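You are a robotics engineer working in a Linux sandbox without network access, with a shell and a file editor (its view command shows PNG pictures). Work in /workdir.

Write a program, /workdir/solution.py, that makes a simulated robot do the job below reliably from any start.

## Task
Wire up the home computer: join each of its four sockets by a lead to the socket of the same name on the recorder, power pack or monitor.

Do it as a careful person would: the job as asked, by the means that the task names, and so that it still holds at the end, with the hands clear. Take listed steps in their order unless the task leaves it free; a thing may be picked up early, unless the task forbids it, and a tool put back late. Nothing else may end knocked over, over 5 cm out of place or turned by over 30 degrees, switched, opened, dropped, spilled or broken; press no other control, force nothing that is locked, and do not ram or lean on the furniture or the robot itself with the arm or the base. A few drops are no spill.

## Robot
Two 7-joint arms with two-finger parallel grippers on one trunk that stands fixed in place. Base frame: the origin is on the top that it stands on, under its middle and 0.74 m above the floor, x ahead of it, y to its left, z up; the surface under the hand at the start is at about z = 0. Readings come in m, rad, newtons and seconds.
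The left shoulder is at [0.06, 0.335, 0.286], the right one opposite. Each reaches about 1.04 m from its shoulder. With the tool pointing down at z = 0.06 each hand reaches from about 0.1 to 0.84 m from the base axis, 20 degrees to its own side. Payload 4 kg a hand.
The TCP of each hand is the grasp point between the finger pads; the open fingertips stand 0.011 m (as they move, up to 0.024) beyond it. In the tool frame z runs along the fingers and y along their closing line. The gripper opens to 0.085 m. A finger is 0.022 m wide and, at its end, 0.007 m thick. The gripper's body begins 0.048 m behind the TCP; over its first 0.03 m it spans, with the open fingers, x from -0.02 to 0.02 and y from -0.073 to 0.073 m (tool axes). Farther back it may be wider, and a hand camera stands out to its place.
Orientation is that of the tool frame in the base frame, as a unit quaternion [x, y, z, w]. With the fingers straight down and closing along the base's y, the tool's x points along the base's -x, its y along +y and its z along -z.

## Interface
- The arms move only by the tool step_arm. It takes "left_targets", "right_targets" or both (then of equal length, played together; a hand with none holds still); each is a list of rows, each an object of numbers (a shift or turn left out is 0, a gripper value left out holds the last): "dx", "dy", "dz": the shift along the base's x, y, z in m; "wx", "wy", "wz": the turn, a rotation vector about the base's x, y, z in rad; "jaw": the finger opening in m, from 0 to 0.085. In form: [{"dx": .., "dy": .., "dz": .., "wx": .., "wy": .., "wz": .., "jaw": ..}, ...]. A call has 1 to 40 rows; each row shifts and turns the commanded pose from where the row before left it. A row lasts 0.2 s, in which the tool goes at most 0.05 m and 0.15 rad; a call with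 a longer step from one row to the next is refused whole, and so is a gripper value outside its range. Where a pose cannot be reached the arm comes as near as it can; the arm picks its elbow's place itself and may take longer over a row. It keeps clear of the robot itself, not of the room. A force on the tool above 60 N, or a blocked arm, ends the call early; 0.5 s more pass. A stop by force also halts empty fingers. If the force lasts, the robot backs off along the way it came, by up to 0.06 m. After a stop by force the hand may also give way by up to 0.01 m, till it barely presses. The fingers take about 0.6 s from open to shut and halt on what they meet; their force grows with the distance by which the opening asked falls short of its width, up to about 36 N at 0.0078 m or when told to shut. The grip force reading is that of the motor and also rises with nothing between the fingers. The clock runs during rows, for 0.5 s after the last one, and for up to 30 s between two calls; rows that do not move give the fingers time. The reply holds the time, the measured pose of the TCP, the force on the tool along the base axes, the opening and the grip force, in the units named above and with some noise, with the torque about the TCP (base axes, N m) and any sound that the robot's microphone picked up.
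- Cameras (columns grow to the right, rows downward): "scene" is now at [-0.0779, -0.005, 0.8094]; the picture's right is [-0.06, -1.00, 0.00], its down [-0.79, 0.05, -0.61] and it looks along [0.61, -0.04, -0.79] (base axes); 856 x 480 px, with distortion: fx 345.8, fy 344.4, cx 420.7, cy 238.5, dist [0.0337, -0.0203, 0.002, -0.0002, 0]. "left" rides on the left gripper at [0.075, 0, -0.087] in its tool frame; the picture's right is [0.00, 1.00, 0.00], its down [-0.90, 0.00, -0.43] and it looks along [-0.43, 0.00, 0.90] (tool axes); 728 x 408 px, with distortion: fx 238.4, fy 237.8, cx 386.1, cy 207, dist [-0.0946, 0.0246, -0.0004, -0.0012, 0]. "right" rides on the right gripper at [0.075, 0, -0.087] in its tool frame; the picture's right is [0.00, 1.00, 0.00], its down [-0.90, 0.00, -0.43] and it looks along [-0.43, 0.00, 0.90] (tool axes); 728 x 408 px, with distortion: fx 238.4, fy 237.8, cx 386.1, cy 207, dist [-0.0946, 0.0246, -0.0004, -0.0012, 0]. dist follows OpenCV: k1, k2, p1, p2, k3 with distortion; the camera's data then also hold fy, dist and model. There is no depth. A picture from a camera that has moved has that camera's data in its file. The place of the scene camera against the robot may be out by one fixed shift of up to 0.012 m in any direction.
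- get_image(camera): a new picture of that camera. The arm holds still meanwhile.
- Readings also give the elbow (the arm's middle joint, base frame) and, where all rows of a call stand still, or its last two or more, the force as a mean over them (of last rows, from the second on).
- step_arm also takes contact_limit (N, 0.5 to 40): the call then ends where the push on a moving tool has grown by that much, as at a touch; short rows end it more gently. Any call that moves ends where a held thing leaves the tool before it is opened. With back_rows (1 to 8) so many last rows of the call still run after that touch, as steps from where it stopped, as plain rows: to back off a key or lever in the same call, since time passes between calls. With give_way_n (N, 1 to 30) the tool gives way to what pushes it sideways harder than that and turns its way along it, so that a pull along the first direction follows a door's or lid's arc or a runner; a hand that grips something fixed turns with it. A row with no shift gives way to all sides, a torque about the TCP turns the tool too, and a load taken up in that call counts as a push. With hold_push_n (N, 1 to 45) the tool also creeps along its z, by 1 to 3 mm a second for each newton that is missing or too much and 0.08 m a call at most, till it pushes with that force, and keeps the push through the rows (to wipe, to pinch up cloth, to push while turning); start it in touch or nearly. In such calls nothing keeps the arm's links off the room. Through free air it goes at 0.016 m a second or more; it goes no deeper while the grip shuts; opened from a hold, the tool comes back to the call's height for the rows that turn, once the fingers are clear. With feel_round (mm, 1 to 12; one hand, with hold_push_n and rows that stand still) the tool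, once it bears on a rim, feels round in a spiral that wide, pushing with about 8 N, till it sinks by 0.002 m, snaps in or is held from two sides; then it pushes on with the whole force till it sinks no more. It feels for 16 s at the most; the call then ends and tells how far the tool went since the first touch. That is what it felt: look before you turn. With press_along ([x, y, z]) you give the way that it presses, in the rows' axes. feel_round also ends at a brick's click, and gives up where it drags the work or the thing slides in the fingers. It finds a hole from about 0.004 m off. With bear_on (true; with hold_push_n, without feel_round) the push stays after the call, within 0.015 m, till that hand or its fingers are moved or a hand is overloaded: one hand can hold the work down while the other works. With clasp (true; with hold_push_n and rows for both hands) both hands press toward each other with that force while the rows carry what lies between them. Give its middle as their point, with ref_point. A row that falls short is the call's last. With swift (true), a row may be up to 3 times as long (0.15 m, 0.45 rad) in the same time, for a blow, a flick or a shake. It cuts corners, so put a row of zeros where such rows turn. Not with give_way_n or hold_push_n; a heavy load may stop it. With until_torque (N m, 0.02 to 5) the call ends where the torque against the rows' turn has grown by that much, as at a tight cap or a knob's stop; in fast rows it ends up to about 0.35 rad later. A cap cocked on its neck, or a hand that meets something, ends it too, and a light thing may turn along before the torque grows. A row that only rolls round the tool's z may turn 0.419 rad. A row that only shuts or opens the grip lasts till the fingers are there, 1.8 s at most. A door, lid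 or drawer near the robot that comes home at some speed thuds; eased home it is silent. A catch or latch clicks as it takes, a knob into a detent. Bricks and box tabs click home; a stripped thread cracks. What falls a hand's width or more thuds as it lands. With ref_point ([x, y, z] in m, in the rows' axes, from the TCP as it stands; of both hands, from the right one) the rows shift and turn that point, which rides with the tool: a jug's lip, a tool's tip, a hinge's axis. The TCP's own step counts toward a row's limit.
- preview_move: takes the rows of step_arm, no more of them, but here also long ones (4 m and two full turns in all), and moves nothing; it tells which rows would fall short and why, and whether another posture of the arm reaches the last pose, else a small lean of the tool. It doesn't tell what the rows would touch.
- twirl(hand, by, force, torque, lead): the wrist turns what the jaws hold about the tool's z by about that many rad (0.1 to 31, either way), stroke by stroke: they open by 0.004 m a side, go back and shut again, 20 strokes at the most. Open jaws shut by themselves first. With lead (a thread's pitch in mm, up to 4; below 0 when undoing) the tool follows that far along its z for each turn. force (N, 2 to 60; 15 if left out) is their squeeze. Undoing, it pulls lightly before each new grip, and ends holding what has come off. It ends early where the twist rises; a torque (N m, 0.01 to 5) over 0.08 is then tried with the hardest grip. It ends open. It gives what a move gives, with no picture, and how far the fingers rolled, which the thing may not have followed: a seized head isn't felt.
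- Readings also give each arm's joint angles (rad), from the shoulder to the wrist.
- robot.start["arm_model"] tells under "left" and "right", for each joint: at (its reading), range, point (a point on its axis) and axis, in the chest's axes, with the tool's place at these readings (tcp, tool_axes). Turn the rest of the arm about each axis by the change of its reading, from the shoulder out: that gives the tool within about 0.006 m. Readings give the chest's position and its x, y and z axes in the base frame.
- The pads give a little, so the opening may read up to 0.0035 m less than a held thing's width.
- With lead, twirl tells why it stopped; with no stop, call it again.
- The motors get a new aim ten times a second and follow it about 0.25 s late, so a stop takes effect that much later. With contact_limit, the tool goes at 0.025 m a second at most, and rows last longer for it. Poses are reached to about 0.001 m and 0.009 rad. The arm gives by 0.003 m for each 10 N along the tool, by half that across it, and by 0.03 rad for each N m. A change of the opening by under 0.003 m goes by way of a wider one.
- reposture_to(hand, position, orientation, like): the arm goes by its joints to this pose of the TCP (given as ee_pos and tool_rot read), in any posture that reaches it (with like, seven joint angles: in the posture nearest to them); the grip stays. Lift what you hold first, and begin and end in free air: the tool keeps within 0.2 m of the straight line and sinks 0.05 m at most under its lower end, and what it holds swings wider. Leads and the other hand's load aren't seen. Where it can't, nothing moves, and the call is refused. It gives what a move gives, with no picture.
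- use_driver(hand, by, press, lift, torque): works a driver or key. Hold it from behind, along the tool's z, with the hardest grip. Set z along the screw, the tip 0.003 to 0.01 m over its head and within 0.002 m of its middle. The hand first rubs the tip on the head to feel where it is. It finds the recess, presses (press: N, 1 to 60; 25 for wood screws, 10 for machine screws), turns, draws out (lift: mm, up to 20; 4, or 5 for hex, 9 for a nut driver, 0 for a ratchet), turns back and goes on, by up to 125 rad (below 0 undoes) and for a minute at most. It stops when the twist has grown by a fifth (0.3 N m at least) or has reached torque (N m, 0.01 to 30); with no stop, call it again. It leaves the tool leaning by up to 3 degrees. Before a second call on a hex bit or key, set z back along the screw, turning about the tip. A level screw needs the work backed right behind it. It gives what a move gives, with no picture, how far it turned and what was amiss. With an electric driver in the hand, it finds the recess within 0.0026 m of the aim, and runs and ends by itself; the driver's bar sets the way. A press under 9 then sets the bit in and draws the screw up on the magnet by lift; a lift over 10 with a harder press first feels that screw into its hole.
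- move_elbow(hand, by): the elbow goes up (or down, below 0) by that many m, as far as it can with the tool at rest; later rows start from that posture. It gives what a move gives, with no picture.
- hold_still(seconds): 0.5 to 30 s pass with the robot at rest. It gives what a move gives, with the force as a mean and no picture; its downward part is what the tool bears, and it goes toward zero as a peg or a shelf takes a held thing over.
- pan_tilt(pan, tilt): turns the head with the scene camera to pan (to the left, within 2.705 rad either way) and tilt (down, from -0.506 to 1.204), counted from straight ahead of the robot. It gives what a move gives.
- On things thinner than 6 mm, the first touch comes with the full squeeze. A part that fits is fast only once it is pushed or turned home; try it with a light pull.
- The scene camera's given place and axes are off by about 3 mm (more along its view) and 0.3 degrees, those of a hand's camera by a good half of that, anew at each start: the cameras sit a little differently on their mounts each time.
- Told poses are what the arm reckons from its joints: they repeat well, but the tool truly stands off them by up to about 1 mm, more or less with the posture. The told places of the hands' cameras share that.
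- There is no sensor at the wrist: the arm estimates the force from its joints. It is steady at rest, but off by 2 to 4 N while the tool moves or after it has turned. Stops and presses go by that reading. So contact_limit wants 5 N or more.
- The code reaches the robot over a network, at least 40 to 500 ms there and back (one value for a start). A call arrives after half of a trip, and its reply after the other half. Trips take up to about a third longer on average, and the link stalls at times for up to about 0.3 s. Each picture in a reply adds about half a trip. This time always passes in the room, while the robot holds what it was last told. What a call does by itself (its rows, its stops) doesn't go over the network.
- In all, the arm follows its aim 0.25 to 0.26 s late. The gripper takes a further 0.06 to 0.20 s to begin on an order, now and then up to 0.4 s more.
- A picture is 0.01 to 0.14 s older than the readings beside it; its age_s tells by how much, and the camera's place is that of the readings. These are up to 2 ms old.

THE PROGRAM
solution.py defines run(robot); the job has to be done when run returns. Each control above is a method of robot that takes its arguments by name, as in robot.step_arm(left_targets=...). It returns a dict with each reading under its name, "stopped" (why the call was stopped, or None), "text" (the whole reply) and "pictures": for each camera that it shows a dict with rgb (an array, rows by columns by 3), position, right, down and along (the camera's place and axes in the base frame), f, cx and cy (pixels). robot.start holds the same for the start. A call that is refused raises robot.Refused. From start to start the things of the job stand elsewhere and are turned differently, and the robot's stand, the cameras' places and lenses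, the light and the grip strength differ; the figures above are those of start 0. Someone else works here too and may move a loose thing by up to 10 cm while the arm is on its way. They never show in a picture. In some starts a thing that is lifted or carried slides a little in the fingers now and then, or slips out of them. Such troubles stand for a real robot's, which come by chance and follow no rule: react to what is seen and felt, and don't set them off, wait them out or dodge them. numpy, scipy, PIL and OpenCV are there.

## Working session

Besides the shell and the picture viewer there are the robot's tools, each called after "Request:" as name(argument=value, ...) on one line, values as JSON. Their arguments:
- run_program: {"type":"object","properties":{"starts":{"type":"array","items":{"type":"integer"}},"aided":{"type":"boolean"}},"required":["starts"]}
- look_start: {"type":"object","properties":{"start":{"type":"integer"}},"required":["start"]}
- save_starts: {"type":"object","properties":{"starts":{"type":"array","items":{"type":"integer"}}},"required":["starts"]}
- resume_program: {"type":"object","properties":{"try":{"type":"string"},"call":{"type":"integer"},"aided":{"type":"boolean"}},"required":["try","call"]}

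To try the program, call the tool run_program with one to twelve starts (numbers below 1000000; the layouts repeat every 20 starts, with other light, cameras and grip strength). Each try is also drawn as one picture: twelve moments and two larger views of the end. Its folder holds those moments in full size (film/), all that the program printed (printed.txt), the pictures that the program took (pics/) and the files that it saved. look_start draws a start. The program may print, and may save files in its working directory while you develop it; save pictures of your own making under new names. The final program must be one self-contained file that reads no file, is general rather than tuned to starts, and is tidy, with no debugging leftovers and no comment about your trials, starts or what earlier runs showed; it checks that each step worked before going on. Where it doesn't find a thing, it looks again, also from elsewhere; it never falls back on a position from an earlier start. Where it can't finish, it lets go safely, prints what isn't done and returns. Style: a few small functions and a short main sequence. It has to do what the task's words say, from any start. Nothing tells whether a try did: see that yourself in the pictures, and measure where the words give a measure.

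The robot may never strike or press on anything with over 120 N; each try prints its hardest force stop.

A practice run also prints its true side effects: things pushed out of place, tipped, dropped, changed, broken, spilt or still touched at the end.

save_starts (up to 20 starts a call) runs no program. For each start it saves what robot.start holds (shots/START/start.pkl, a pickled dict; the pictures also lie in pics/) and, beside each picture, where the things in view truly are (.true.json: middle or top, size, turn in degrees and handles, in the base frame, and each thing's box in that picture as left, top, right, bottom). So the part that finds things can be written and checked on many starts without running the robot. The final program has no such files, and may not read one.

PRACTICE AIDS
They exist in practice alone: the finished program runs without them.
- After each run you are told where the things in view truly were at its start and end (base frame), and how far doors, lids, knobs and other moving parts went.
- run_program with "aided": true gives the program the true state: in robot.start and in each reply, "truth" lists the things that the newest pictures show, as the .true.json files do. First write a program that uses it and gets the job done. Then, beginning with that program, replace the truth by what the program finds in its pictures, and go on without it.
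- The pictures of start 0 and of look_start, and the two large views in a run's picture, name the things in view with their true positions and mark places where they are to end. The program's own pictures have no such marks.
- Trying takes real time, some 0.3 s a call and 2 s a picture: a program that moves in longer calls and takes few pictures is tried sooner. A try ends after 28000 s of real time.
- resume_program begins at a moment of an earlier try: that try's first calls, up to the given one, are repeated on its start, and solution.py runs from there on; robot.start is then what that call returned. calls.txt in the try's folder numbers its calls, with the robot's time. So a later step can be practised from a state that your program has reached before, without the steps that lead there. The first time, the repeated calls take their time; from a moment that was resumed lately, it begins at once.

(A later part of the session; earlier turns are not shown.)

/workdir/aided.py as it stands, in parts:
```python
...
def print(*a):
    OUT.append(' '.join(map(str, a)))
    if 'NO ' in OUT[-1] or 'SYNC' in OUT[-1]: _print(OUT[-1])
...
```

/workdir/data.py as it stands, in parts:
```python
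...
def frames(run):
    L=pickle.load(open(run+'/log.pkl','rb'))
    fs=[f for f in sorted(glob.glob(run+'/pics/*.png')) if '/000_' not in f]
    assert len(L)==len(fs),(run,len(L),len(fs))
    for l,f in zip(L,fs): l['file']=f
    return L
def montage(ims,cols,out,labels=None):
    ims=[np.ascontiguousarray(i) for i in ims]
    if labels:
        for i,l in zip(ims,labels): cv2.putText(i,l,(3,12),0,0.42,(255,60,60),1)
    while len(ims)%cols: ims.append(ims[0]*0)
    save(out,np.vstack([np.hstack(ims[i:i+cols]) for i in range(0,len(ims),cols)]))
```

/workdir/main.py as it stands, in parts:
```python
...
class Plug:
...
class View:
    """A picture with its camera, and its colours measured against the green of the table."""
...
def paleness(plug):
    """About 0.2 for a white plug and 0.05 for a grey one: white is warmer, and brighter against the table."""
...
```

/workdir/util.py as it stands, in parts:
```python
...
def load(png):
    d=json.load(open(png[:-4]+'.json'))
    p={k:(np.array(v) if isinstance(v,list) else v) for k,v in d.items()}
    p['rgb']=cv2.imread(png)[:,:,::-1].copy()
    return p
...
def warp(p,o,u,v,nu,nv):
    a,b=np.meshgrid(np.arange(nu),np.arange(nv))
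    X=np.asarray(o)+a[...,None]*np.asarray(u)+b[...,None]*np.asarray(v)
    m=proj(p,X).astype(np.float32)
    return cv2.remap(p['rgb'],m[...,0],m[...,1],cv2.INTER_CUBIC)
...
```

```bash
cd /workdir && cat shim.py; ls runs; grep -E "^##|SETB" runs/009_start4/out.txt | head -120
```

```text
# ======== development logging only ========
import pickle, traceback, sys as _sys
_run = run
_L = []
def _note(*a): _L.append(' '.join(str(x) for x in a))
np.set_printoptions(precision=4, suppress=True, linewidth=200)
class _Proxy:
    def __init__(s, r): s.r, s.start, s.Refused, s.n, s.frames = r, r.start, r.Refused, 0, []
    def __getattr__(s, name):
        def call(**kw):
            f = _sys._getframe(1); chain = []
            while f and f.f_code.co_name != 'run':
                if f.f_code.co_name not in ('play', 'wrapped', 'drive', 'look'): chain.append(f.f_code.co_name)
                f = f.f_back
            who = '/'.join(chain[:2][::-1])
            try: st = getattr(s.r, name)(**kw)
            except s.r.Refused as e: _note('REFUSED', name, e); raise
            s.n += 1
            if name == 'get_image':
                s.frames.append(dict(n=s.n, tag=who, hand=kw['camera'], truth=st.get('truth'))); _note(f"{s.n:3d} picture {kw['camera']} {who}", [l for l in st['text'].split('\n') if 'heard' in l] or '')
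                return st
            h = kw.get('hand') or ('left' if 'left_targets' in kw else 'right')
            rows = kw.get(h + '_targets', []); d = np.array([sum(r.get(k, 0) for r in rows) for k in ('dx', 'dy', 'dz')])
            last = s.__dict__.get('last', s.start); got = np.array(st[h + '_ee_pos']) - last[h + '_ee_pos']; s.last = st
            extra = [l for l in st['text'].split('\n') if not l.startswith(('left_', 'right_', 'left joints', 'right joints', 't:', 'chest', 'head', 'stops so'))]
            _note(f"{s.n:3d} {h[0]} {who:22s} t={st['t']} at={np.array(st[h+'_ee_pos'])} cmd={(d*1000).round(1)} short={((d-got)*1000).round(1)} F={st[h+'_contact_force']} w={st[h+'_grip_width']}", extra or '', st['stopped'] or '', st[h + '_joint angles'] if name != 'step_arm' else '')
            return st
        return call
def _show(v):
    if isinstance(v, Plug): return f"Plug({v.name or v.hue} {v.at[:2]} yaw={np.degrees(v.yaw):.0f} fit={v.fit:.2f} crowd={crowding(v):.3f}" + (f" pale={paleness(v):.3f})" if v.hue == 'plain' else ')')
    if isinstance(v, Socket): return f"Socket({v.name} {v.at[:2]} {np.degrees(v.yaw):.1f} {'F' if v.filled else 'open'})"
    if isinstance(v, (list, tuple)): return '[' + ', '.join(map(_show, v)) + ']'
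    return str(v)
def _wrap(name, arg=None):
    fn = globals()[name]
    def wrapped(*a, **k):
        try: out = fn(*a, **k)
        except Setback as e: _note('SETBACK in', name, e); raise
        _note('##', name, _show(out if arg is None else a[arg])); return out
    globals()[name] = wrapped
for _n in ('survey', 'loose_plugs', 'next_job', 'hover', 'grip', 'free_spot', 'held_sideways'): _wrap(_n)
for _n in ('inspect', 'push_home'): _wrap(_n, 1)
def run(robot):
    p = _Proxy(robot)
    try: _run(p)
    except Exception: _note(traceback.format_exc()); raise
    finally:
        open('out.txt', 'w').write('\n'.join(_L)); pickle.dump(p.frames, open('log.pkl', 'wb'))
002_start1
003_start9
004_start9
005_start13
006_start0
006_start3
006_start7
007_start1
007_start10
007_start11
007_start12
007_start13
007_start18
007_start2
007_start5
007_start6
007_start8
008_start13
009_start1
009_start11
009_start14
009_start4
009_start6
009_start7
## survey [Socket(MIC [ 0.412 -0.157] 0.0 open), Socket(MIC [ 0.413 -0.265] 0.0 open), Socket(EAR [ 0.408 -0.098] 0.0 open), Socket(EAR [ 0.417 -0.327] 0.0 open), Socket(POWER [0.419 0.153] 0.0 open), Socket(POWER [ 0.409 -0.008] 0.0 open), Socket(VIDEO [0.427 0.322] 0.0 open), Socket(VIDEO [0.41  0.052] 0.0 open)]
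## loose_plugs [Plug(POWER [0.5375 0.2175] yaw=10 fit=0.88 crowd=0.007), Plug(EAR [ 0.4875 -0.144 ] yaw=0 fit=0.84 crowd=0.000 pale=0.092), Plug(POWER [ 0.5715 -0.0275] yaw=10 fit=0.85 crowd=0.000), Plug(MIC [ 0.5105 -0.206 ] yaw=0 fit=0.79 crowd=0.000 pale=0.031), Plug(EAR [ 0.4775 -0.383 ] yaw=0 fit=0.85 crowd=0.000 pale=0.155), Plug(VIDEO [ 0.5325 -0.0825] yaw=0 fit=0.81 crowd=0.043), Plug(MIC [ 0.5095 -0.335 ] yaw=0 fit=0.76 crowd=0.000 pale=0.013), Plug(VIDEO [0.5225 0.3065] yaw=0 fit=0.78 crowd=0.061)]
## next_job [Plug(MIC [ 0.5095 -0.335 ] yaw=0 fit=0.76 crowd=0.000 pale=0.013), Socket(MIC [ 0.413 -0.265] 0.0 open)]
## inspect Socket(MIC [ 0.414 -0.267] 4.0 open)
## hover Plug(MIC [ 0.5095 -0.337 ] yaw=0 fit=0.84 crowd=0.000 pale=0.010)
## grip True
## held_sideways -0.00030000000000003445
## push_home Socket(MIC [ 0.414 -0.267] 4.0 open)
## inspect Socket(MIC [ 0.414 -0.267] 4.0 F)
## loose_plugs [Plug(POWER [0.5375 0.2175] yaw=10 fit=0.88 crowd=0.006), Plug(EAR [ 0.488 -0.145] yaw=0 fit=0.85 crowd=0.000 pale=0.085), Plug(POWER [ 0.5715 -0.0275] yaw=10 fit=0.84 crowd=0.002), Plug(EAR [ 0.478 -0.383] yaw=0 fit=0.86 crowd=0.000 pale=0.154), Plug(VIDEO [0.5215 0.3065] yaw=0 fit=0.79 crowd=0.061), Plug(VIDEO [ 0.5315 -0.0835] yaw=0 fit=0.78 crowd=0.031), Plug(MIC [ 0.498 -0.191] yaw=20 fit=0.69 crowd=0.000 pale=0.029)]
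## next_job [Plug(EAR [ 0.478 -0.383] yaw=0 fit=0.86 crowd=0.000 pale=0.154), Socket(EAR [ 0.417 -0.327] 0.0 open)]
## inspect Socket(EAR [ 0.414 -0.327] 4.0 open)
## hover Plug(EAR [ 0.478 -0.384] yaw=-2 fit=0.95 crowd=0.000 pale=0.207)
## grip True
## held_sideways -0.0002000000000000348
## push_home Socket(EAR [ 0.414 -0.327] 4.0 open)
## inspect Socket(EAR [ 0.414 -0.327] 4.0 F)
## loose_plugs [Plug(EAR [ 0.489 -0.144] yaw=0 fit=0.90 crowd=0.000 pale=0.053), Plug(POWER [0.5365 0.2175] yaw=10 fit=0.87 crowd=0.007), Plug(POWER [ 0.5715 -0.0275] yaw=10 fit=0.87 crowd=0.000), Plug(MIC [ 0.496 -0.189] yaw=10 fit=0.73 crowd=0.000 pale=0.028), Plug(VIDEO [ 0.5325 -0.0825] yaw=0 fit=0.79 crowd=0.043), Plug(VIDEO [0.5215 0.3075] yaw=0 fit=0.78 crowd=0.063)]
## next_job [Plug(POWER [0.5365 0.2175] yaw=10 fit=0.87 crowd=0.007), Socket(POWER [0.419 0.153] 0.0 open)]
## inspect Socket(POWER [0.419 0.153] -0.5 open)
## hover Plug(POWER [0.5375 0.2185] yaw=8 fit=0.93 crowd=0.000)
## grip True
## held_sideways -0.0006000000000000334
## push_home Socket(POWER [0.419 0.153] -0.5 open)
## inspect Socket(POWER [0.419 0.153] -0.5 F)
## loose_plugs [Plug(EAR [ 0.489 -0.144] yaw=0 fit=0.91 crowd=0.000 pale=0.093), Plug(POWER [ 0.5715 -0.0285] yaw=10 fit=0.84 crowd=0.000), Plug(MIC [ 0.497 -0.189] yaw=10 fit=0.74 crowd=0.000 pale=0.027), Plug(VIDEO [ 0.5325 -0.0835] yaw=0 fit=0.79 crowd=0.032), Plug(VIDEO [0.5215 0.3075] yaw=0 fit=0.76 crowd=0.059)]
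## next_job [Plug(POWER [ 0.5715 -0.0285] yaw=10 fit=0.84 crowd=0.000), Socket(POWER [ 0.409 -0.008] 0.0 open)]
## inspect Socket(POWER [ 0.411 -0.008] -0.5 open)
## hover Plug(POWER [ 0.5725 -0.0285] yaw=6 fit=0.92 crowd=0.000)
## grip True
## held_sideways -0.0009000000000000324
## push_home Socket(POWER [ 0.411 -0.008] -0.5 open)
## inspect Socket(POWER [ 0.411 -0.008] -0.5 F)
## loose_plugs [Plug(EAR [ 0.489 -0.144] yaw=0 fit=0.90 crowd=0.000 pale=0.033), Plug(VIDEO [0.523  0.3095] yaw=-10 fit=0.82 crowd=0.052), Plug(MIC [ 0.496 -0.189] yaw=10 fit=0.74 crowd=0.000 pale=0.027), Plug(VIDEO [ 0.522  -0.0885] yaw=-10 fit=0.72 crowd=0.051)]
## next_job [Plug(VIDEO [0.523  0.3095] yaw=-10 fit=0.82 crowd=0.052), Socket(VIDEO [0.427 0.322] 0.0 open)]
## inspect Socket(VIDEO [0.427 0.322] 1.0 open)
## hover Plug(VIDEO [0.522  0.3105] yaw=-8 fit=0.92 crowd=0.000)
## grip True
## held_sideways -0.0007000000000000331
## push_home Socket(VIDEO [0.427 0.322] 1.0 open)
## inspect Socket(VIDEO [0.427 0.322] 1.0 F)
## loose_plugs [Plug(EAR [ 0.489 -0.144] yaw=0 fit=0.91 crowd=0.000 pale=0.095), Plug(MIC [ 0.496 -0.189] yaw=10 fit=0.74 crowd=0.000 pale=0.029), Plug(VIDEO [ 0.521  -0.0885] yaw=-10 fit=0.72 crowd=0.052)]
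## next_job [Plug(VIDEO [ 0.521  -0.0885] yaw=-10 fit=0.72 crowd=0.052), Socket(VIDEO [0.41  0.052] 0.0 open)]
## inspect Socket(VIDEO [0.41  0.053] -0.5 open)
## hover Plug(VIDEO [ 0.522  -0.0905] yaw=-14 fit=0.91 crowd=0.003)
## grip True
## held_sideways -0.0009000000000000324
## push_home Socket(VIDEO [0.41  0.053] -0.5 open)
## inspect Socket(VIDEO [0.41  0.053] -0.5 F)
## loose_plugs [Plug(MIC [ 0.489 -0.144] yaw=0 fit=0.90 crowd=0.000 pale=0.013), Plug(EAR [ 0.496 -0.189] yaw=10 fit=0.72 crowd=0.000 pale=0.032)]
## next_job [Plug(EAR [ 0.496 -0.189] yaw=10 fit=0.72 crowd=0.000 pale=0.032), Socket(EAR [ 0.408 -0.098] 0.0 open)]
## inspect Socket(EAR [ 0.411 -0.095] 0.5 open)
## hover None
## loose_plugs [Plug(MIC [ 0.489 -0.144] yaw=0 fit=0.91 crowd=0.000 pale=0.066), Plug(MIC [ 0.599 -0.32 ] yaw=50 fit=0.53 crowd=0.000 pale=0.023)]
## next_job [Plug(MIC [ 0.489 -0.144] yaw=0 fit=0.91 crowd=0.000 pale=0.066), Socket(MIC [ 0.412 -0.157] 0.0 open)]
## inspect Socket(MIC [ 0.411 -0.155] 0.0 open)
## hover None
## loose_plugs [Plug(MIC [ 0.5995 -0.319 ] yaw=50 fit=0.52 crowd=0.000 pale=0.025), Plug(MIC [ 0.6575 -0.187 ] yaw=-100 fit=0.46 crowd=0.001 pale=0.018)]
## next_job [Plug(MIC [ 0.5995 -0.319 ] yaw=50 fit=0.52 crowd=0.000 pale=0.025), Socket(MIC [ 0.411 -0.155] 0.0 open)]
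## inspect Socket(MIC [ 0.411 -0.155] 0.0 open)
## hover None
## loose_plugs [Plug(MIC [ 0.6575 -0.188 ] yaw=-100 fit=0.48 crowd=0.001 pale=0.014), Plug(MIC [ 0.6165 -0.306 ] yaw=60 fit=0.45 crowd=0.000 pale=0.019)]
## next_job [Plug(MIC [ 0.6575 -0.188 ] yaw=-100 fit=0.48 crowd=0.001 pale=0.014), Socket(MIC [ 0.411 -0.155] 0.0 open)]
## inspect Socket(MIC [ 0.411 -0.155] 0.0 open)
## hover None
## loose_plugs [Plug(MIC [ 0.6455 -0.259 ] yaw=80 fit=0.46 crowd=0.003 pale=0.019), Plug(MIC [ 0.6165 -0.306 ] yaw=60 fit=0.46 crowd=0.000 pale=0.026)]
## next_job [Plug(MIC [ 0.6165 -0.306 ] yaw=60 fit=0.46 crowd=0.000 pale=0.026), Socket(MIC [ 0.411 -0.155] 0.0 open)]
## inspect Socket(MIC [ 0.411 -0.155] 0.0 open)
## hover None
## loose_plugs []
SETBACK in next_job no plug is seen for the open sockets
## survey [Socket(MIC [ 0.411 -0.154] 0.0 open), Socket(MIC [ 0.414 -0.267] 4.0 F), Socket(EAR [ 0.407 -0.095] 0.0 open), Socket(EAR [ 0.414 -0.327] 4.0 F), Socket(POWER [0.419 0.153] -0.5 F), Socket(POWER [ 0.411 -0.008] -0.5 F), Socket(VIDEO [0.427 0.322] 1.0 F), Socket(VIDEO [0.41  0.053] -0.5 F)]
## loose_plugs [Plug(MIC [ 0.6455 -0.2575] yaw=80 fit=0.46 crowd=0.003 pale=0.032)]
## next_job [Plug(MIC [ 0.6455 -0.2575] yaw=80 fit=0.46 crowd=0.003 pale=0.032), Socket(MIC [ 0.411 -0.154] 0.0 open)]
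## inspect Socket(MIC [ 0.411 -0.155] 0.0 open)
## hover None
## loose_plugs []
SETBACK in next_job no plug is seen for the open sockets
## survey [Socket(MIC [ 0.411 -0.154] 0.0 open), Socket(MIC [ 0.414 -0.267] 4.0 F), Socket(EAR [ 0.407 -0.095] 0.0 open), Socket(EAR [ 0.414 -0.327] 4.0 F), Socket(POWER [0.419 0.153] -0.5 F), Socket(POWER [ 0.411 -0.008] -0.5 F), Socket(VIDEO [0.427 0.322] 1.0 F), Socket(VIDEO [0.41  0.053] -0.5 F)]
## loose_plugs []
SETBACK in next_job no plug is seen for the open sockets
## survey [Socket(MIC [ 0.411 -0.154] 0.0 open), Socket(MIC [ 0.414 -0.267] 4.0 F), Socket(EAR [ 0.407 -0.096] 0.0 open), Socket(EAR [ 0.414 -0.327] 4.0 F), Socket(POWER [0.419 0.153] -0.5 F), Socket(POWER [ 0.411 -0.008] -0.5 F), Socket(VIDEO [0.427 0.322] 1.0 F), Socket(VIDEO [0.41  0.053] -0.5 F)]
## loose_plugs []
SETBACK in next_job no plug is seen for the open sockets
## survey [Socket(MIC [ 0.411 -0.154] 0.0 open), Socket(MIC [ 0.414 -0.267] 4.0 F), Socket(EAR [ 0.407 -0.095] 0.0 open), Socket(EAR [ 0.414 -0.327] 4.0 F), Socket(POWER [0.419 0.153] -0.5 F), Socket(POWER [ 0.411 -0.008] -0.5 F), Socket(VIDEO [0.427 0.322] 1.0 F), Socket(VIDEO [0.41  0.053] -0.5 F)]
## loose_plugs []
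SETBACK in next_job no plug is seen for the open sockets
## survey [Socket(MIC [ 0.411 -0.154] 0.0 open), Socket(MIC [ 0.414 -0.267] 4.0 F), Socket(EAR [ 0.407 -0.095] 0.0 open), Socket(EAR [ 0.414 -0.327] 4.0 F), Socket(POWER [0.419 0.153] -0.5 F), Socket(POWER [ 0.411 -0.008] -0.5 F), Socket(VIDEO [0.427 0.322] 1.0 F), Socket(VIDEO [0.41  0.053] -0.5 F)]
## loose_plugs []
SETBACK in next_job no plug is seen for the open sockets
## survey [Socket(MIC [ 0.411 -0.154] 0.0 open), Socket(MIC [ 0.414 -0.267] 4.0 F), Socket(EAR [ 0.407 -0.095] 0.0 open), Socket(EAR [ 0.414 -0.327] 4.0 F), Socket(POWER [0.419 0.153] -0.5 F), Socket(POWER [ 0.411 -0.008] -0.5 F), Socket(VIDEO [0.427 0.322] 1.0 F), Socket(VIDEO [0.41  0.053] -0.5 F)]
## loose_plugs []
SETBACK in next_job no plug is seen for the open sockets
## survey [Socket(MIC [ 0.411 -0.154] 0.0 open), Socket(MIC [ 0.414 -0.267] 4.0 F), Socket(EAR [ 0.407 -0.095] 0.0 open), Socket(EAR [ 0.414 -0.327] 4.0 F), Socket(POWER [0.419 0.153] -0.5 F), Socket(POWER [ 0.411 -0.008] -0.5 F), Socket(VIDEO [0.427 0.322] 1.0 F), Socket(VIDEO [0.41  0.053] -0.5 F)]
## loose_plugs []
SETBACK in next_job no plug is seen for the open sockets
## survey [Socket(MIC [ 0.411 -0.154] 0.0 open), Socket(MIC [ 0.414 -0.267] 4.0 F), Socket(EAR [ 0.406 -0.096] 0.0 open), Socket(EAR [ 0.414 -0.327] 4.0 F), Socket(POWER [0.419 0.153] -0.5 F), Socket(POWER [ 0.411 -0.008] -0.5 F), Socket(VIDEO [0.427 0.322] 1.0 F), Socket(VIDEO [0.41  0.053] -0.5 F)]
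## loose_plugs []
SETBACK in next_job no plug is seen for the open sockets
## survey [Socket(MIC [ 0.41  -0.155] 0.0 open), Socket(MIC [ 0.414 -0.267] 4.0 F), Socket(EAR [ 0.407 -0.095] 0.0 open), Socket(EAR [ 0.414 -0.327] 4.0 F), Socket(POWER [0.419 0.153] -0.5 F), Socket(POWER [ 0.411 -0.008] -0.5 F), Socket(VIDEO [0.427 0.322] 1.0 F), Socket(VIDEO [0.41  0.053] -0.5 F)]
## loose_plugs []
SETBACK in next_job no plug is seen for the open sockets
## survey [Socket(MIC [ 0.41  -0.155] 0.0 open), Socket(MIC [ 0.414 -0.267] 4.0 F), Socket(EAR [ 0.407 -0.095] 0.0 open), Socket(EAR [ 0.414 -0.327] 4.0 F), Socket(POWER [0.419 0.153] -0.5 F), Socket(POWER [ 0.411 -0.008] -0.5 F), Socket(VIDEO [0.427 0.322] 1.0 F), Socket(VIDEO [0.41  0.053] -0.5 F)]
## loose_plugs [Plug(MIC [ 0.578 -0.255] yaw=50 fit=0.45 crowd=0.000 pale=-0.024)]
## next_job [Plug(MIC [ 0.578 -0.255] yaw=50 fit=0.45 crowd=0.000 pale=-0.024), Socket(MIC [ 0.41  -0.155] 0.0 open)]
## inspect Socket(MIC [ 0.411 -0.155] 0.0 open)
## hover None
## loose_plugs []
SETBACK in next_job no plug is seen for the open sockets
## survey [Socket(MIC [ 0.411 -0.155] 0.0 open), Socket(MIC [ 0.414 -0.267] 4.0 F), Socket(EAR [ 0.407 -0.095] 0.0 open), Socket(EAR [ 0.414 -0.327] 4.0 F), Socket(POWER [0.419 0.153] -0.5 F), Socket(POWER [ 0.411 -0.008] -0.5 F), Socket(VIDEO [0.427 0.322] 1.0 F), Socket(VIDEO [0.41  0.053] -0.5 F)]
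## loose_plugs []
SETBACK in next_job no plug is seen for the open sockets
## survey [Socket(MIC [ 0.411 -0.154] 0.0 open), Socket(MIC [ 0.414 -0.267] 4.0 F), Socket(EAR [ 0.407 -0.095] 0.0 open), Socket(EAR [ 0.414 -0.327] 4.0 F), Socket(POWER [0.419 0.153] -0.5 F), Socket(POWER [ 0.411 -0.008] -0.5 F), Socket(VIDEO [0.427 0.322] 1.0 F), Socket(VIDEO [0.41  0.053] -0.5 F)]
## loose_plugs []
SETBACK in next_job no plug is seen for the open sockets
## survey [Socket(MIC [ 0.411 -0.155] 0.0 open), Socket(MIC [ 0.414 -0.267] 4.0 F), Socket(EAR [ 0.407 -0.095] 0.0 open), Socket(EAR [ 0.414 -0.327] 4.0 F), Socket(POWER [0.419 0.153] -0.5 F), Socket(POWER [ 0.411 -0.008] -0.5 F), Socket(VIDEO [0.427 0.322] 1.0 F), Socket(VIDEO [0.41  0.053] -0.5 F)]
## loose_plugs []
SETBACK in next_job no plug is seen for the open sockets
## survey [Socket(MIC [ 0.411 -0.154] 0.0 open), Socket(MIC [ 0.414 -0.267] 4.0 F), Socket(EAR [ 0.407 -0.095] 0.0 open), Socket(EAR [ 0.414 -0.327] 4.0 F), Socket(POWER [0.419 0.153] -0.5 F), Socket(POWER [ 0.411 -0.008] -0.5 F), Socket(VIDEO [0.427 0.322] 1.0 F), Socket(VIDEO [0.41  0.053] -0.5 F)]
## loose_plugs []
```

```bash
cd /workdir && sed -n 292,352p main.py; cat util.py data.py mont.py; ls runs/009_start4 runs/009_start4/pics | head -80
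```

```text
    def travel(self, *poses, step=0.04, jaw=None, within=0.008):
        """Goes through the poses in straight lines, and checks that it has got to the last."""
        rows, (place, turn) = [], (self.at, self.turn)
        for next_place, next_turn in poses:
            rows += straight(next_place - place, (next_turn * turn.inv()).as_rotvec(), step)
            place, turn = next_place, next_turn
        if jaw is not None:
            rows[0]['jaw'] = jaw
        self.play(rows + [{'dx': 0.0}])
        if np.linalg.norm(self.at - place) > within:
            raise Setback(f'the {self.side} hand has not got where it was sent')

    def in_reach(self, place, turn):
        """The nearest pose toward the shoulder that the arm takes without stretching."""
        shoulder = np.array([0.06, 0.335 * self.sign, 0.286])
        wrist = place - 0.31 * turn.apply(UP) - shoulder
        return place - raised(wrist, 0) * max(0, 1 - np.sqrt(0.71 ** 2 - wrist[2] ** 2) / np.hypot(*wrist[:2])), turn

    def park(self):
        self.travel((np.array([0.5, 0.33 * self.sign, 0.28]), facing(0)))

    def straighten_up(self):
        """Rises into free air and takes the working posture."""
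        self.shift(UP * (0.36 - self.at[2]))
        self.reply = self.robot.reposture_to(hand=self.side, position=[0.5, 0.3 * self.sign, 0.36],
                                             orientation=facing(0).as_quat().tolist(), like=POSTURE)


def straight(shift, turn, step):
    """The rows of a straight move."""
    count = int(max(1, np.ceil(np.linalg.norm(shift) / step), np.ceil(np.linalg.norm(turn) / 0.14)))
    row = dict(zip(('dx', 'dy', 'dz', 'wx', 'wy', 'wz'), (np.r_[shift, turn] / count).tolist()))
    return [dict(row) for _ in range(count)]


def nearer_arm(arms, *places):
    """The arm for work at these places, once the other one is out of its way."""
    arm, idle = arms if np.mean([place[1] for place in places]) > -0.02 else arms[::-1]
    if idle.at[2] < 0.25:
        idle.park()
    return arm


# ---------------------------------------------------------------- looking round

def survey(arms, known):
    """The open sockets that the hands find along the devices, with those known to be filled."""
    filled, found = [socket for socket in known if socket.filled], []
    for x, y in [(0.54, y) for y in (0.25, 0.05, -0.12, -0.30)] + [(0.58, y) for y in (-0.36, -0.2, 0.12, 0.33)]:
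        place = np.array([x, y, 0.14])
        arm = nearer_arm(arms, place)
        arm.travel((raised(place, 0.2), facing(0, 0.3)), arm.in_reach(place, facing(0, 0.6)), jaw=OPEN)
        for socket in find_sockets(arm.look(), place - heading(0) * 0.11, 130, 180):
            if all(apart(socket.at, other.at) > 0.025 for other in found):
                found.append(socket)
                filled = [other for other in filled if other.name != socket.name or apart(socket.at, other.at) > 0.05]
        if len(found + filled) >= 2 * len(LEADS) and (not filled or y == -0.30):
            break
    return [socket for name in LEADS for socket in [s for s in found + filled if s.name == name][:2]]


import numpy as np, cv2, pickle, json
from scipy.spatial.transform import Rotation as Rot
np.set_printoptions(precision=4, suppress=True, linewidth=160)
def load(png):
    d=json.load(open(png[:-4]+'.json'))
    p={k:(np.array(v) if isinstance(v,list) else v) for k,v in d.items()}
    p['rgb']=cv2.imread(png)[:,:,::-1].copy()
    return p
def KR(p):
    K=np.array([[p['f'],0,p['cx']],[0,p.get('fy',p['f']),p['cy']],[0,0,1]])
    return K,np.array([p['right'],p['down'],p['along']])
def proj(p,X):
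    X=np.asarray(X,float); K,R=KR(p)
    c=(X-p['position'])@R.T
    x=c[...,0]/c[...,2];y=c[...,1]/c[...,2]
    k1,k2,p1,p2,k3=p['dist'];r2=x*x+y*y
    s=1+k1*r2+k2*r2*r2+k3*r2**3
    return np.stack([K[0,0]*(x*s+2*p1*x*y+p2*(r2+2*x*x))+K[0,2],K[1,1]*(y*s+p1*(r2+2*y*y)+2*p2*x*y)+K[1,2]],-1)
def ray(p,uv):
    K,R=KR(p)
    n=cv2.undistortPointsIter(np.array(uv,float).reshape(-1,1,2),K,np.array(p['dist'],float),None,None,(3,50,1e-9)).reshape(-1,2)
    d=np.c_[n,np.ones(len(n))]@R
    return (d/np.linalg.norm(d,axis=1)[:,None]).squeeze()
def tri(obs):
    A=np.zeros((3,3));b=np.zeros(3)
    for p,uv in obs:
        d=ray(p,uv);M=np.eye(3)-np.outer(d,d);A+=M;b+=M@p['position']
    X=np.linalg.solve(A,b)
    return X,[proj(p,X)-uv for p,uv in obs]
def warp(p,o,u,v,nu,nv):
    a,b=np.meshgrid(np.arange(nu),np.arange(nv))
    X=np.asarray(o)+a[...,None]*np.asarray(u)+b[...,None]*np.asarray(v)
    m=proj(p,X).astype(np.float32)
    return cv2.remap(p['rgb'],m[...,0],m[...,1],cv2.INTER_CUBIC)
def save(n,im): cv2.imwrite(n,np.ascontiguousarray(im[:,:,::-1]) if im.ndim==3 else im)
from util import *
import glob
def frames(run):
    L=pickle.load(open(run+'/log.pkl','rb'))
    fs=[f for f in sorted(glob.glob(run+'/pics/*.png')) if '/000_' not in f]
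    assert len(L)==len(fs),(run,len(L),len(fs))
    for l,f in zip(L,fs): l['file']=f
    return L
def montage(ims,cols,out,labels=None):
    ims=[np.ascontiguousarray(i) for i in ims]
    if labels:
        for i,l in zip(ims,labels): cv2.putText(i,l,(3,12),0,0.42,(255,60,60),1)
    while len(ims)%cols: ims.append(ims[0]*0)
    save(out,np.vstack([np.hstack(ims[i:i+cols]) for i in range(0,len(ims),cols)]))
import sys,glob,cv2,numpy as np
# mont.py rundir out cols [crop x0 y0 x1 y1 scale] [first last]
d,out,cols=sys.argv[1],sys.argv[2],int(sys.argv[3])
fs=[f for f in sorted(glob.glob(d+'/pics/*.png')) if '000_' not in f and 'scene' not in f]
a=[float(x) for x in sys.argv[4:]]
if len(a)>5: fs=[f for f in fs if a[5]<=int(f.split('/')[-1].split('_')[0])<=a[6]]
ims=[]
for f in fs:
    im=cv2.imread(f)
    if a: im=cv2.resize(im[int(a[1]):int(a[3]),int(a[0]):int(a[2])],None,fx=a[4],fy=a[4],interpolation=cv2.INTER_CUBIC if a[4]>1 else cv2.INTER_AREA)
    cv2.putText(im,f.split('/')[-1][:-4],(3,14),0,0.5,(0,0,255),1);ims.append(im)
while len(ims)%cols: ims.append(ims[0]*0)
cv2.imwrite(out,np.vstack([np.hstack(ims[i:i+cols]) for i in range(0,len(ims),cols)]))
runs/009_start4:
calls.txt
film
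film.png
log.pkl
out.txt
pics
printed.txt
solution.py

runs/009_start4/pics:
000_left.json
000_left.png
000_right.json
000_right.png
000_scene.json
000_scene.png
008_left.json
008_left.png
011_left.json
011_left.png
015_right.json
015_right.png
017_right.json
017_right.png
019_right.json
019_right.png
022_left.json
022_left.png
025_right.json
025_right.png
028_right.json
028_right.png
036_right.json
036_right.png
056_right.json
056_right.png
058_right.json
058_right.png
061_left.json
061_left.png
065_right.json
065_right.png
067_right.json
067_right.png
076_right.json
076_right.png
096_right.json
096_right.png
098_right.json
098_right.png
100_left.json
100_left.png
104_left.json
104_left.png
107_left.json
107_left.png
115_left.json
115_left.png
132_left.json
132_left.png
134_left.json
134_left.png
136_right.json
136_right.png
140_left.json
140_left.png
142_left.json
142_left.png
150_left.json
150_left.png
167_left.json
167_left.png
169_left.json
169_left.png
171_right.json
171_right.png
175_left.json
175_left.png
177_left.json
```

```bash
cd /workdir && grep -n -E "picture|loose_plugs \[|hover" runs/009_start4/out.txt | sed -n 1,110p | cut -c1-170
```

```text
6:  6 picture left survey 
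8:  8 picture left survey 
11: 11 picture right survey 
13: 13 picture right survey 
16: 15 picture right work/loose_plugs 
18: 17 picture left work/loose_plugs 
19:## loose_plugs [Plug(POWER [0.5375 0.2175] yaw=10 fit=0.88 crowd=0.007), Plug(EAR [ 0.4875 -0.144 ] yaw=0 fit=0.84 crowd=0.000 pale=0.092), Plug(POWER [ 0.5715 -0.0275
23: 20 picture right work/inspect 
25: 21 r hover/travel           t=43.8 at=[ 0.5107 -0.3346  0.0859] cmd=[ 38.5 -69.4 -13.7] short=[-0.2 -0.4  0.1] F=[2.0, 0.5, -1.8] w=0.0504   
26: 22 picture right work/hover 
27:## hover Plug(MIC [ 0.5095 -0.337 ] yaw=0 fit=0.84 crowd=0.000 pale=0.010)
35: 29 picture right plug_in/line_up 
54: 46 picture right plug_in/inspect 
57: 48 picture right work/loose_plugs 
59: 50 picture left work/loose_plugs 
60:## loose_plugs [Plug(POWER [0.5375 0.2175] yaw=10 fit=0.88 crowd=0.006), Plug(EAR [ 0.488 -0.145] yaw=0 fit=0.85 crowd=0.000 pale=0.085), Plug(POWER [ 0.5715 -0.0275] 
64: 53 picture right work/inspect 
66: 54 r hover/travel           t=82.5 at=[ 0.4786 -0.3722  0.086 ] cmd=[  1.9 -44.7 -14. ] short=[ 0.4 -0.4  0.1] F=[2.0, 0.8, -2.4] w=0.0504   
67: 55 picture right work/hover 
68:## hover Plug(EAR [ 0.478 -0.384] yaw=-2 fit=0.95 crowd=0.000 pale=0.207)
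76: 62 picture right plug_in/line_up 
95: 79 picture right plug_in/inspect 
98: 81 picture right work/loose_plugs 
100: 83 picture left work/loose_plugs 
101:## loose_plugs [Plug(EAR [ 0.489 -0.144] yaw=0 fit=0.90 crowd=0.000 pale=0.053), Plug(POWER [0.5365 0.2175] yaw=10 fit=0.87 crowd=0.007), Plug(POWER [ 0.5715 -0.0275]
105: 86 picture left work/inspect 
107: 87 l hover/travel           t=121.3 at=[0.5378 0.2174 0.0852] cmd=[ 58.9  64.3 -14.7] short=[-0.3  0.3  0.8] F=[1.2, -1.7, 0.1] w=0.0504   
108: 88 picture left work/hover 
109:## hover Plug(POWER [0.5375 0.2185] yaw=8 fit=0.93 crowd=0.000)
117: 95 picture left plug_in/line_up 
134:110 picture left plug_in/inspect 
137:112 picture left work/loose_plugs 
139:114 picture right work/loose_plugs 
140:## loose_plugs [Plug(EAR [ 0.489 -0.144] yaw=0 fit=0.91 crowd=0.000 pale=0.093), Plug(POWER [ 0.5715 -0.0285] yaw=10 fit=0.84 crowd=0.000), Plug(MIC [ 0.497 -0.189] y
144:117 picture left work/inspect 
146:118 l hover/travel           t=156.7 at=[ 0.5733 -0.0285  0.0853] cmd=[104.5 -20.3 -13.9] short=[-0.8  0.2  0.7] F=[0.5, -0.5, -0.7] w=0.0504   
147:119 picture left work/hover 
148:## hover Plug(POWER [ 0.5725 -0.0285] yaw=6 fit=0.92 crowd=0.000)
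156:126 picture left plug_in/line_up 
173:141 picture left plug_in/inspect 
176:143 picture left work/loose_plugs 
178:145 picture right work/loose_plugs 
179:## loose_plugs [Plug(EAR [ 0.489 -0.144] yaw=0 fit=0.90 crowd=0.000 pale=0.033), Plug(VIDEO [0.523  0.3095] yaw=-10 fit=0.82 crowd=0.052), Plug(MIC [ 0.496 -0.189] ya
183:148 picture left work/inspect 
185:149 l hover/travel           t=193.3 at=[0.5241 0.309  0.0862] cmd=[ 38.3 -12.  -13.4] short=[-0.1  0.3 -0.2] F=[0.1, -1.0, -1.0] w=0.0504   
186:150 picture left work/hover 
187:## hover Plug(VIDEO [0.522  0.3105] yaw=-8 fit=0.92 crowd=0.000)
195:157 picture left plug_in/line_up 
212:172 picture left plug_in/inspect 
215:174 picture left work/loose_plugs 
217:176 picture right work/loose_plugs 
218:## loose_plugs [Plug(EAR [ 0.489 -0.144] yaw=0 fit=0.91 crowd=0.000 pale=0.095), Plug(MIC [ 0.496 -0.189] yaw=10 fit=0.74 crowd=0.000 pale=0.029), Plug(VIDEO [ 0.521 
222:179 picture left work/inspect 
224:180 l hover/travel           t=229.2 at=[ 0.5217 -0.0896  0.0857] cmd=[  52.2 -141.1  -13.7] short=[0.3 0.9 0.3] F=[1.5, -1.1, -1.8] w=0.0504   
225:181 picture left work/hover 
226:## hover Plug(VIDEO [ 0.522  -0.0905] yaw=-14 fit=0.91 crowd=0.003)
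234:188 picture left plug_in/line_up 
249:201 picture left plug_in/inspect 
252:203 picture left work/loose_plugs 
254:205 picture right work/loose_plugs 
255:## loose_plugs [Plug(MIC [ 0.489 -0.144] yaw=0 fit=0.90 crowd=0.000 pale=0.013), Plug(EAR [ 0.496 -0.189] yaw=10 fit=0.72 crowd=0.000 pale=0.032)]
259:208 picture right work/inspect 
261:209 r hover/travel           t=263.5 at=[ 0.4972 -0.1889  0.0865] cmd=[ 29.3 -91.  -14.3] short=[-0.2  0.1 -0.5] F=[1.9, -0.8, -2.2] w=0.0504   
262:210 picture right work/hover 
263:## hover None
265:212 picture right work/loose_plugs 
267:214 picture left work/loose_plugs 
268:## loose_plugs [Plug(MIC [ 0.489 -0.144] yaw=0 fit=0.91 crowd=0.000 pale=0.066), Plug(MIC [ 0.599 -0.32 ] yaw=50 fit=0.53 crowd=0.000 pale=0.023)]
272:217 picture right work/inspect 
274:218 r hover/travel           t=274.8 at=[ 0.4895 -0.1436  0.086 ] cmd=[ 17.6  13.4 -14. ] short=[ 0.5 -0.4  0. ] F=[1.7, -1.0, -1.6] w=0.0504   
275:219 picture right work/hover 
276:## hover None
278:221 picture right work/loose_plugs 
280:223 picture left work/loose_plugs 
281:## loose_plugs [Plug(MIC [ 0.5995 -0.319 ] yaw=50 fit=0.52 crowd=0.000 pale=0.025), Plug(MIC [ 0.6575 -0.187 ] yaw=-100 fit=0.46 crowd=0.001 pale=0.018)]
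285:226 picture right work/inspect 
287:227 r hover/travel           t=287.5 at=[ 0.6003 -0.3195  0.086 ] cmd=[ 129.6 -163.6  -14.1] short=[-0.2  1.3  0. ] F=[1.0, 0.1, -2.7] w=0.0504   
288:228 picture right work/hover 
289:## hover None
291:230 picture right work/loose_plugs 
293:232 picture left work/loose_plugs 
294:## loose_plugs [Plug(MIC [ 0.6575 -0.188 ] yaw=-100 fit=0.48 crowd=0.001 pale=0.014), Plug(MIC [ 0.6165 -0.306 ] yaw=60 fit=0.45 crowd=0.000 pale=0.019)]
298:235 picture right work/inspect 
300:236 r hover/travel           t=301.7 at=[ 0.6567 -0.1886  0.0872] cmd=[186.5 -34.  -13.6] short=[ 0.6 -0.4 -1.2] F=[2.0, 0.4, -1.3] w=0.0504   
301:237 picture right work/hover 
302:## hover None
304:239 picture right work/loose_plugs 
306:241 picture left work/loose_plugs 
307:## loose_plugs [Plug(MIC [ 0.6455 -0.259 ] yaw=80 fit=0.46 crowd=0.003 pale=0.019), Plug(MIC [ 0.6165 -0.306 ] yaw=60 fit=0.46 crowd=0.000 pale=0.026)]
311:244 picture right work/inspect 
313:245 r hover/travel           t=316.2 at=[ 0.6176 -0.3059  0.0857] cmd=[ 146.3 -150.8  -14.4] short=[-0.6  0.8  0.3] F=[0.5, 0.2, -1.1] w=0.0504   
314:246 picture right work/hover 
315:## hover None
317:248 picture right work/loose_plugs 
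319:250 picture left work/loose_plugs 
320:## loose_plugs []
327:256 picture left survey 
329:258 picture left survey 
332:261 picture right survey 
334:263 picture right survey 
337:265 picture right work/loose_plugs 
339:267 picture left work/loose_plugs 
340:## loose_plugs [Plug(MIC [ 0.6455 -0.2575] yaw=80 fit=0.46 crowd=0.003 pale=0.032)]
344:270 picture right work/inspect 
346:271 r hover/travel           t=357.3 at=[ 0.6457 -0.2575  0.0854] cmd=[ 174.1 -101.8  -13.9] short=[-0.   1.   0.6] F=[1.2, -0.8, -0.8] w=0.0504   
347:272 picture right work/hover 
348:## hover None
350:274 picture right work/loose_plugs 
352:276 picture left work/loose_plugs 
353:## loose_plugs []
```

```bash
cd /workdir && cat > tmp/look4.py <<'E'
import sys; sys.path.insert(0,'/workdir')
from data import *
import main as M
L=frames('runs/009_start4')
ims=[];lab=[]
for l in L:
    if l['n'] in (15,48,81,114,145,176,205,212,210,219):
        p=load(l['file']); v=M.View(p)
        im=warp(p,np.array([0.56,-0.10,0.006]),[0,-0.0004,0],[-0.0004,0,0],320,300)
        out=[]
        for at,yaw in (([0.489,-0.144,0.006],0),([0.496,-0.189,0.006],0.17)):
            out.append(M.paleness(M.Plug('plain',np.array(at),yaw,1,v)))
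        ims.append(im);lab.append(f"{l['n']} {l['hand']} {out[0]:.3f} {out[1]:.3f}")
        print(l['n'],l['file'],p['position'],out)
montage(ims,5,'tmp/a.png',lab)
E
python3 tmp/look4.py
```

```text
15 runs/009_start4/pics/019_right.png [ 0.6582 -0.2113  0.2999] [np.float32(0.09258911), np.float32(-0.0009572981)]
48 runs/009_start4/pics/058_right.png [ 0.658  -0.2122  0.2996] [np.float32(0.08990096), np.float32(0.024659079)]
81 runs/009_start4/pics/098_right.png [ 0.6581 -0.2106  0.2999] [np.float32(0.05263089), np.float32(0.028697021)]
114 runs/009_start4/pics/136_right.png [ 0.6584 -0.2121  0.2994] [np.float32(0.09348073), np.float32(0.02635052)]
145 runs/009_start4/pics/171_right.png [ 0.6569 -0.212   0.3006] [np.float32(0.032891247), np.float32(0.027313195)]
176 runs/009_start4/pics/205_right.png [ 0.6579 -0.2115  0.2984] [np.float32(0.09536058), np.float32(0.028647674)]
205 runs/009_start4/pics/237_right.png [ 0.658  -0.2118  0.299 ] [np.float32(0.012814373), np.float32(0.0315891)]
210 runs/009_start4/pics/242_right.png [ 0.5728 -0.1759  0.1735] [np.float32(0.117292255), np.float32(0.039378904)]
212 runs/009_start4/pics/245_right.png [ 0.6579 -0.212   0.2992] [np.float32(0.06582223), np.float32(0.034484085)]
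219 runs/009_start4/pics/252_right.png [ 0.5666 -0.1437  0.173 ] [np.float32(0.18101421), np.float32(0.028666582)]
```

View /workdir/tmp/a.png

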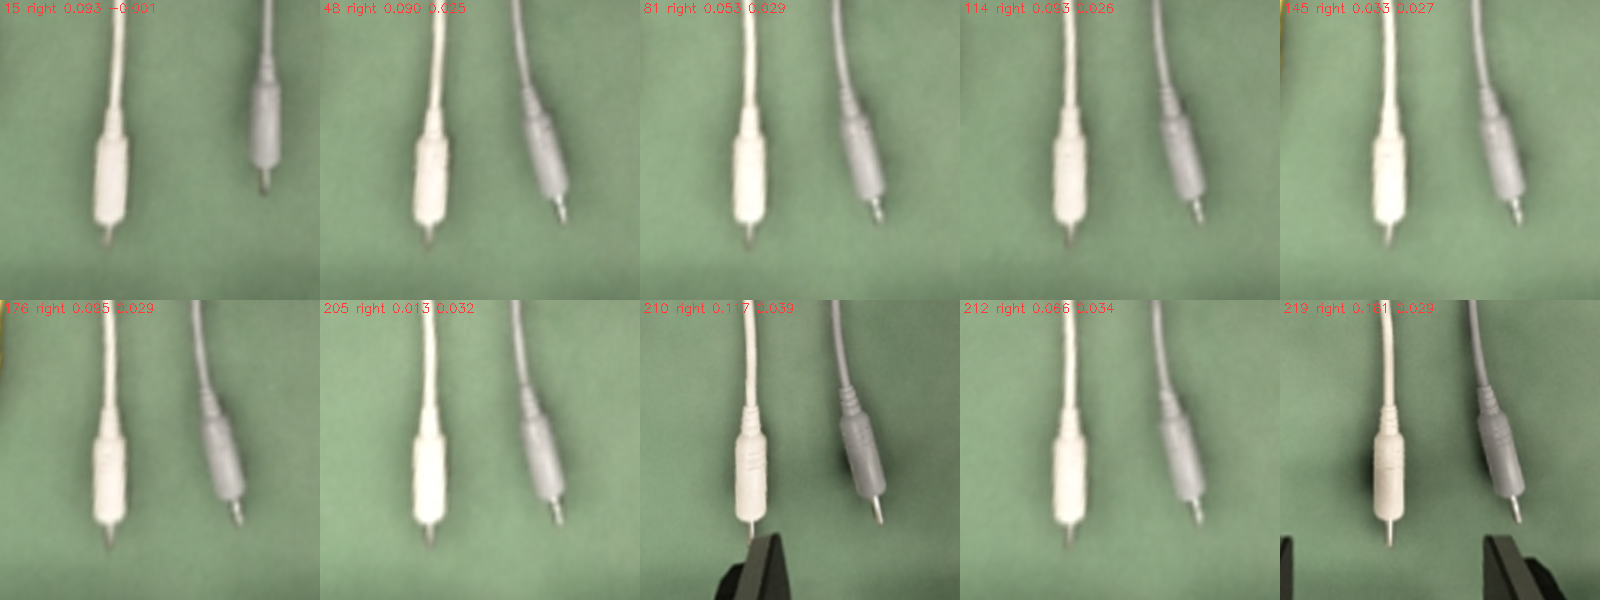

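```bash
cd /workdir && cat tmp/common.py; cat tmp/tp.py | head -60; python3 - <<'E'
import pickle
L=pickle.load(open('runs/009_start4/log.pkl','rb'))
print(len(L)); l=L[4]; print(l['tag'],l['hand'])
for t in l['truth']: print({k:v for k,v in t.items()})
E
```

```text
import sys; sys.path.insert(0,'.')
from data import *
SOCK = {'VIDEO': [('test monitor', 0), ('home computer', 0.105)], 'POWER': [('power pack', 0), ('home computer', 0.045)],
        'EAR': [('home computer', -0.045), ('data recorder', -0.03)], 'MIC': [('home computer', -0.105), ('data recorder', 0.03)]}
def axis(a): return np.array([np.cos(a),np.sin(a),0])
def tsock(D,name,i):
    d, off = SOCK[name][i]
    if d not in D: return None
    d = D[d]; yaw = np.radians(d['yaw'] - 90)
    return np.array([*d['centre'][:2], 0.032]) + 0.11 * axis(yaw) + off * axis(yaw + np.pi/2), yaw
RUNS=sorted(glob.glob('runs/00[67]*'))
def allframes(r):
    L=frames(r); D={}
    for l in L[:5]+L[::-1][:0]:
        for t in l['truth']: D[t['name']]=t
    for l in L:
        for t in l['truth']: D[t['name']]=t
        l['D']=dict(D); l['run']=r[9:]
    return L
from common import *
from see import *
HUE={'yellow':'yellow','blue':'blue','white':'plain','grey':'plain'}
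rows=[];false=[]
for r in RUNS:
    L=allframes(r)
    for fi,l in enumerate(L):
        k=l['tag'].split()[0]
        if k!='plugs' or fi not in(1,3,11,23,35,47): continue
        v=View(load(l['file']))
        S=[s[0] for s in (tsock(l['D'],n,i) for n in SOCK for i in (0,1)) if s is not None]
        for hue in ('yellow','blue','plain'):
            P=find_plugs(v,hue,np.array([0.54,v.eye[1]]),150,250,np.radians(np.arange(-100,101,10)))
            P=[p for p in P if p.at[0]>min(S,key=lambda s:abs(s[1]-p.at[1]))[0]+0.015]
            used=set()
            for t in l['truth']:
                if 'plug' in t['name'] and HUE[t['name'].split()[0]]==hue and t['centre'][2]<0.02 and abs(t['centre'][1]-v.eye[1])<0.24:
                    pin=0.014 if hue=='plain' else 0.010; yaw=np.radians(t['yaw']-90)
                    g=np.array(t['centre'])+(pin+0.016-(pin+0.044)/2)*axis(yaw)
                    c=[j for j,p in enumerate(P) if np.linalg.norm(p.at-g)<0.012]
                    if not c: print('MISS',l['run'],fi,t); continue
                    p=P[c[0]]; used.add(c[0])
                    rows.append((t['name'],l['run'],fi,p.fit,(p.at-g)@axis(yaw)*1000,(p.at-g)@across(yaw)*1000,np.degrees(p.yaw-yaw),*p.pale))
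            false+=[(round(float(p.fit),2),l['run'],fi,hue,p.at[:2].round(3).tolist(),round(np.degrees(p.yaw))) for j,p in enumerate(P) if j not in used and abs(p.at[1]-v.eye[1])<0.23]
for n in sorted({r[0] for r in rows}):
    v=np.array([r[3:] for r in rows if r[0]==n],float); print(n,len(v),'\n',np.percentile(v,[0,5,50,95,100],axis=0).T.round(2).tolist())
print(sorted([(round(float(r[3]),2),)+r[:3] for r in rows])[:12])
for f in sorted(false,reverse=True)[:25]: print(f)
166
work/loose_plugs right
{'name': 'white lead', 'centre': [0.606, -0.271, 0.002], 'corners': [[0.502, -0.386, 0.006], [0.626, -0.381, 0.002], [0.642, -0.171, 0.002], [0.514, -0.146, 0.006]], 'top_z': 0.006}
{'name': 'white plug', 'centre': [0.487, -0.145, 0.006], 'size': [0.012, 0.012, 0.058], 'yaw': 87.0, 'tilt': 90, 'foot_top_z': [0.0, 0.012]}
{'name': 'white plug', 'centre': [0.475, -0.385, 0.006], 'size': [0.012, 0.012, 0.058], 'yaw': 87.0, 'tilt': 90, 'foot_top_z': [0.0, 0.012]}
{'name': 'grey lead', 'centre': [0.599, -0.274, 0.003], 'corners': [[0.536, -0.208, 0.006], [0.533, -0.338, 0.006], [0.629, -0.319, 0.002], [0.625, -0.223, 0.002]], 'top_z': 0.006}
{'name': 'grey plug', 'centre': [0.509, -0.207, 0.006], 'size': [0.012, 0.012, 0.058], 'yaw': 89.0, 'tilt': 90, 'foot_top_z': [0.0, 0.012]}
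{'name': 'grey plug', 'centre': [0.506, -0.337, 0.006], 'size': [0.012, 0.012, 0.058], 'yaw': 89.0, 'tilt': 90, 'foot_top_z': [0.0, 0.012]}
{'name': 'blue lead', 'centre': [0.657, 0.107, 0.002], 'corners': [[0.564, 0.222, 0.006], [0.598, -0.025, 0.006], [0.684, 0.0, 0.001], [0.652, 0.216, 0.002]], 'top_z': 0.006}
{'name': 'blue plug', 'centre': [0.573, -0.028, 0.006], 'size': [0.012, 0.012, 0.054], 'yaw': 97.0, 'tilt': 90, 'foot_top_z': [-0.001, 0.013]}
{'name': 'blue plug', 'centre': [0.539, 0.218, 0.006], 'size': [0.012, 0.012, 0.054], 'yaw': 98.0, 'tilt': 90, 'foot_top_z': [0.0, 0.012]}
{'name': 'yellow lead', 'centre': [0.66, 0.109, -0.002], 'corners': [[0.548, 0.308, 0.006], [0.559, -0.085, 0.006], [0.681, -0.076, 0.002], [0.669, 0.29, 0.004]], 'top_z': 0.006}
{'name': 'yellow plug', 'centre': [0.534, -0.085, 0.006], 'size': [0.012, 0.012, 0.054], 'yaw': 90.0, 'tilt': 90, 'foot_top_z': [0.0, 0.012]}
{'name': 'yellow plug', 'centre': [0.523, 0.308, 0.006], 'size': [0.012, 0.012, 0.054], 'yaw': 89.0, 'tilt': 90, 'foot_top_z': [-0.001, 0.013]}
{'name': 'test monitor', 'centre': [0.317, 0.319, 0.095], 'size': [0.18, 0.22, 0.19], 'yaw': 91.0, 'tilt': 0, 'foot_top_z': [0.0, 0.19]}
{'name': 'power resistor', 'centre': [0.448, -0.515, 0.115], 'size': [0.088, 0.009, 0.009], 'yaw': 98.0, 'tilt': 0, 'foot_top_z': [0.11, 0.119]}
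{'name': 'data recorder', 'centre': [0.302, -0.305, 0.033], 'size': [0.14, 0.22, 0.065], 'yaw': 94.0, 'tilt': 0, 'foot_top_z': [0.0, 0.065]}
{'name': 'power pack', 'centre': [0.309, 0.152, 0.031], 'size': [0.084, 0.22, 0.062], 'yaw': 90.0, 'tilt': 0, 'foot_top_z': [0.0, 0.062]}
```

Request:
save_starts(starts=[100,101,102,103,104,105,106,107,108,109,110,111,112,113,114,115,116,117,118,119])

```text
shots/100: start.pkl, pics/000_scene.true.json, pics/000_right.true.json, pics/000_left.true.json
shots/101: start.pkl, pics/000_scene.true.json, pics/000_right.true.json, pics/000_left.true.json
shots/102: start.pkl, pics/000_scene.true.json, pics/000_right.true.json, pics/000_left.true.json
shots/103: start.pkl, pics/000_scene.true.json, pics/000_right.true.json, pics/000_left.true.json
shots/104: start.pkl, pics/000_scene.true.json, pics/000_right.true.json, pics/000_left.true.json
shots/105: start.pkl, pics/000_scene.true.json, pics/000_right.true.json, pics/000_left.true.json
shots/106: start.pkl, pics/000_scene.true.json, pics/000_right.true.json, pics/000_left.true.json
shots/107: start.pkl, pics/000_scene.true.json, pics/000_right.true.json, pics/000_left.true.json
shots/108: start.pkl, pics/000_scene.true.json, pics/000_right.true.json, pics/000_left.true.json
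shots/109: start.pkl, pics/000_scene.true.json, pics/000_right.true.json, pics/000_left.true.json
shots/110: start.pkl, pics/000_scene.true.json, pics/000_right.true.json, pics/000_left.true.json
shots/111: start.pkl, pics/000_scene.true.json, pics/000_right.true.json, pics/000_left.true.json
shots/112: start.pkl, pics/000_scene.true.json, pics/000_right.true.json, pics/000_left.true.json
shots/113: start.pkl, pics/000_scene.true.json, pics/000_right.true.json, pics/000_left.true.json
shots/114: start.pkl, pics/000_scene.true.json, pics/000_right.true.json, pics/000_left.true.json
shots/115: start.pkl, pics/000_scene.true.json, pics/000_right.true.json, pics/000_left.true.json
shots/116: start.pkl, pics/000_scene.true.json, pics/000_right.true.json, pics/000_left.true.json
shots/117: start.pkl, pics/000_scene.true.json, pics/000_right.true.json, pics/000_left.true.json
shots/118: start.pkl, pics/000_scene.true.json, pics/000_right.true.json, pics/000_left.true.json
shots/119: start.pkl, pics/000_scene.true.json, pics/000_right.true.json, pics/000_left.true.json
```

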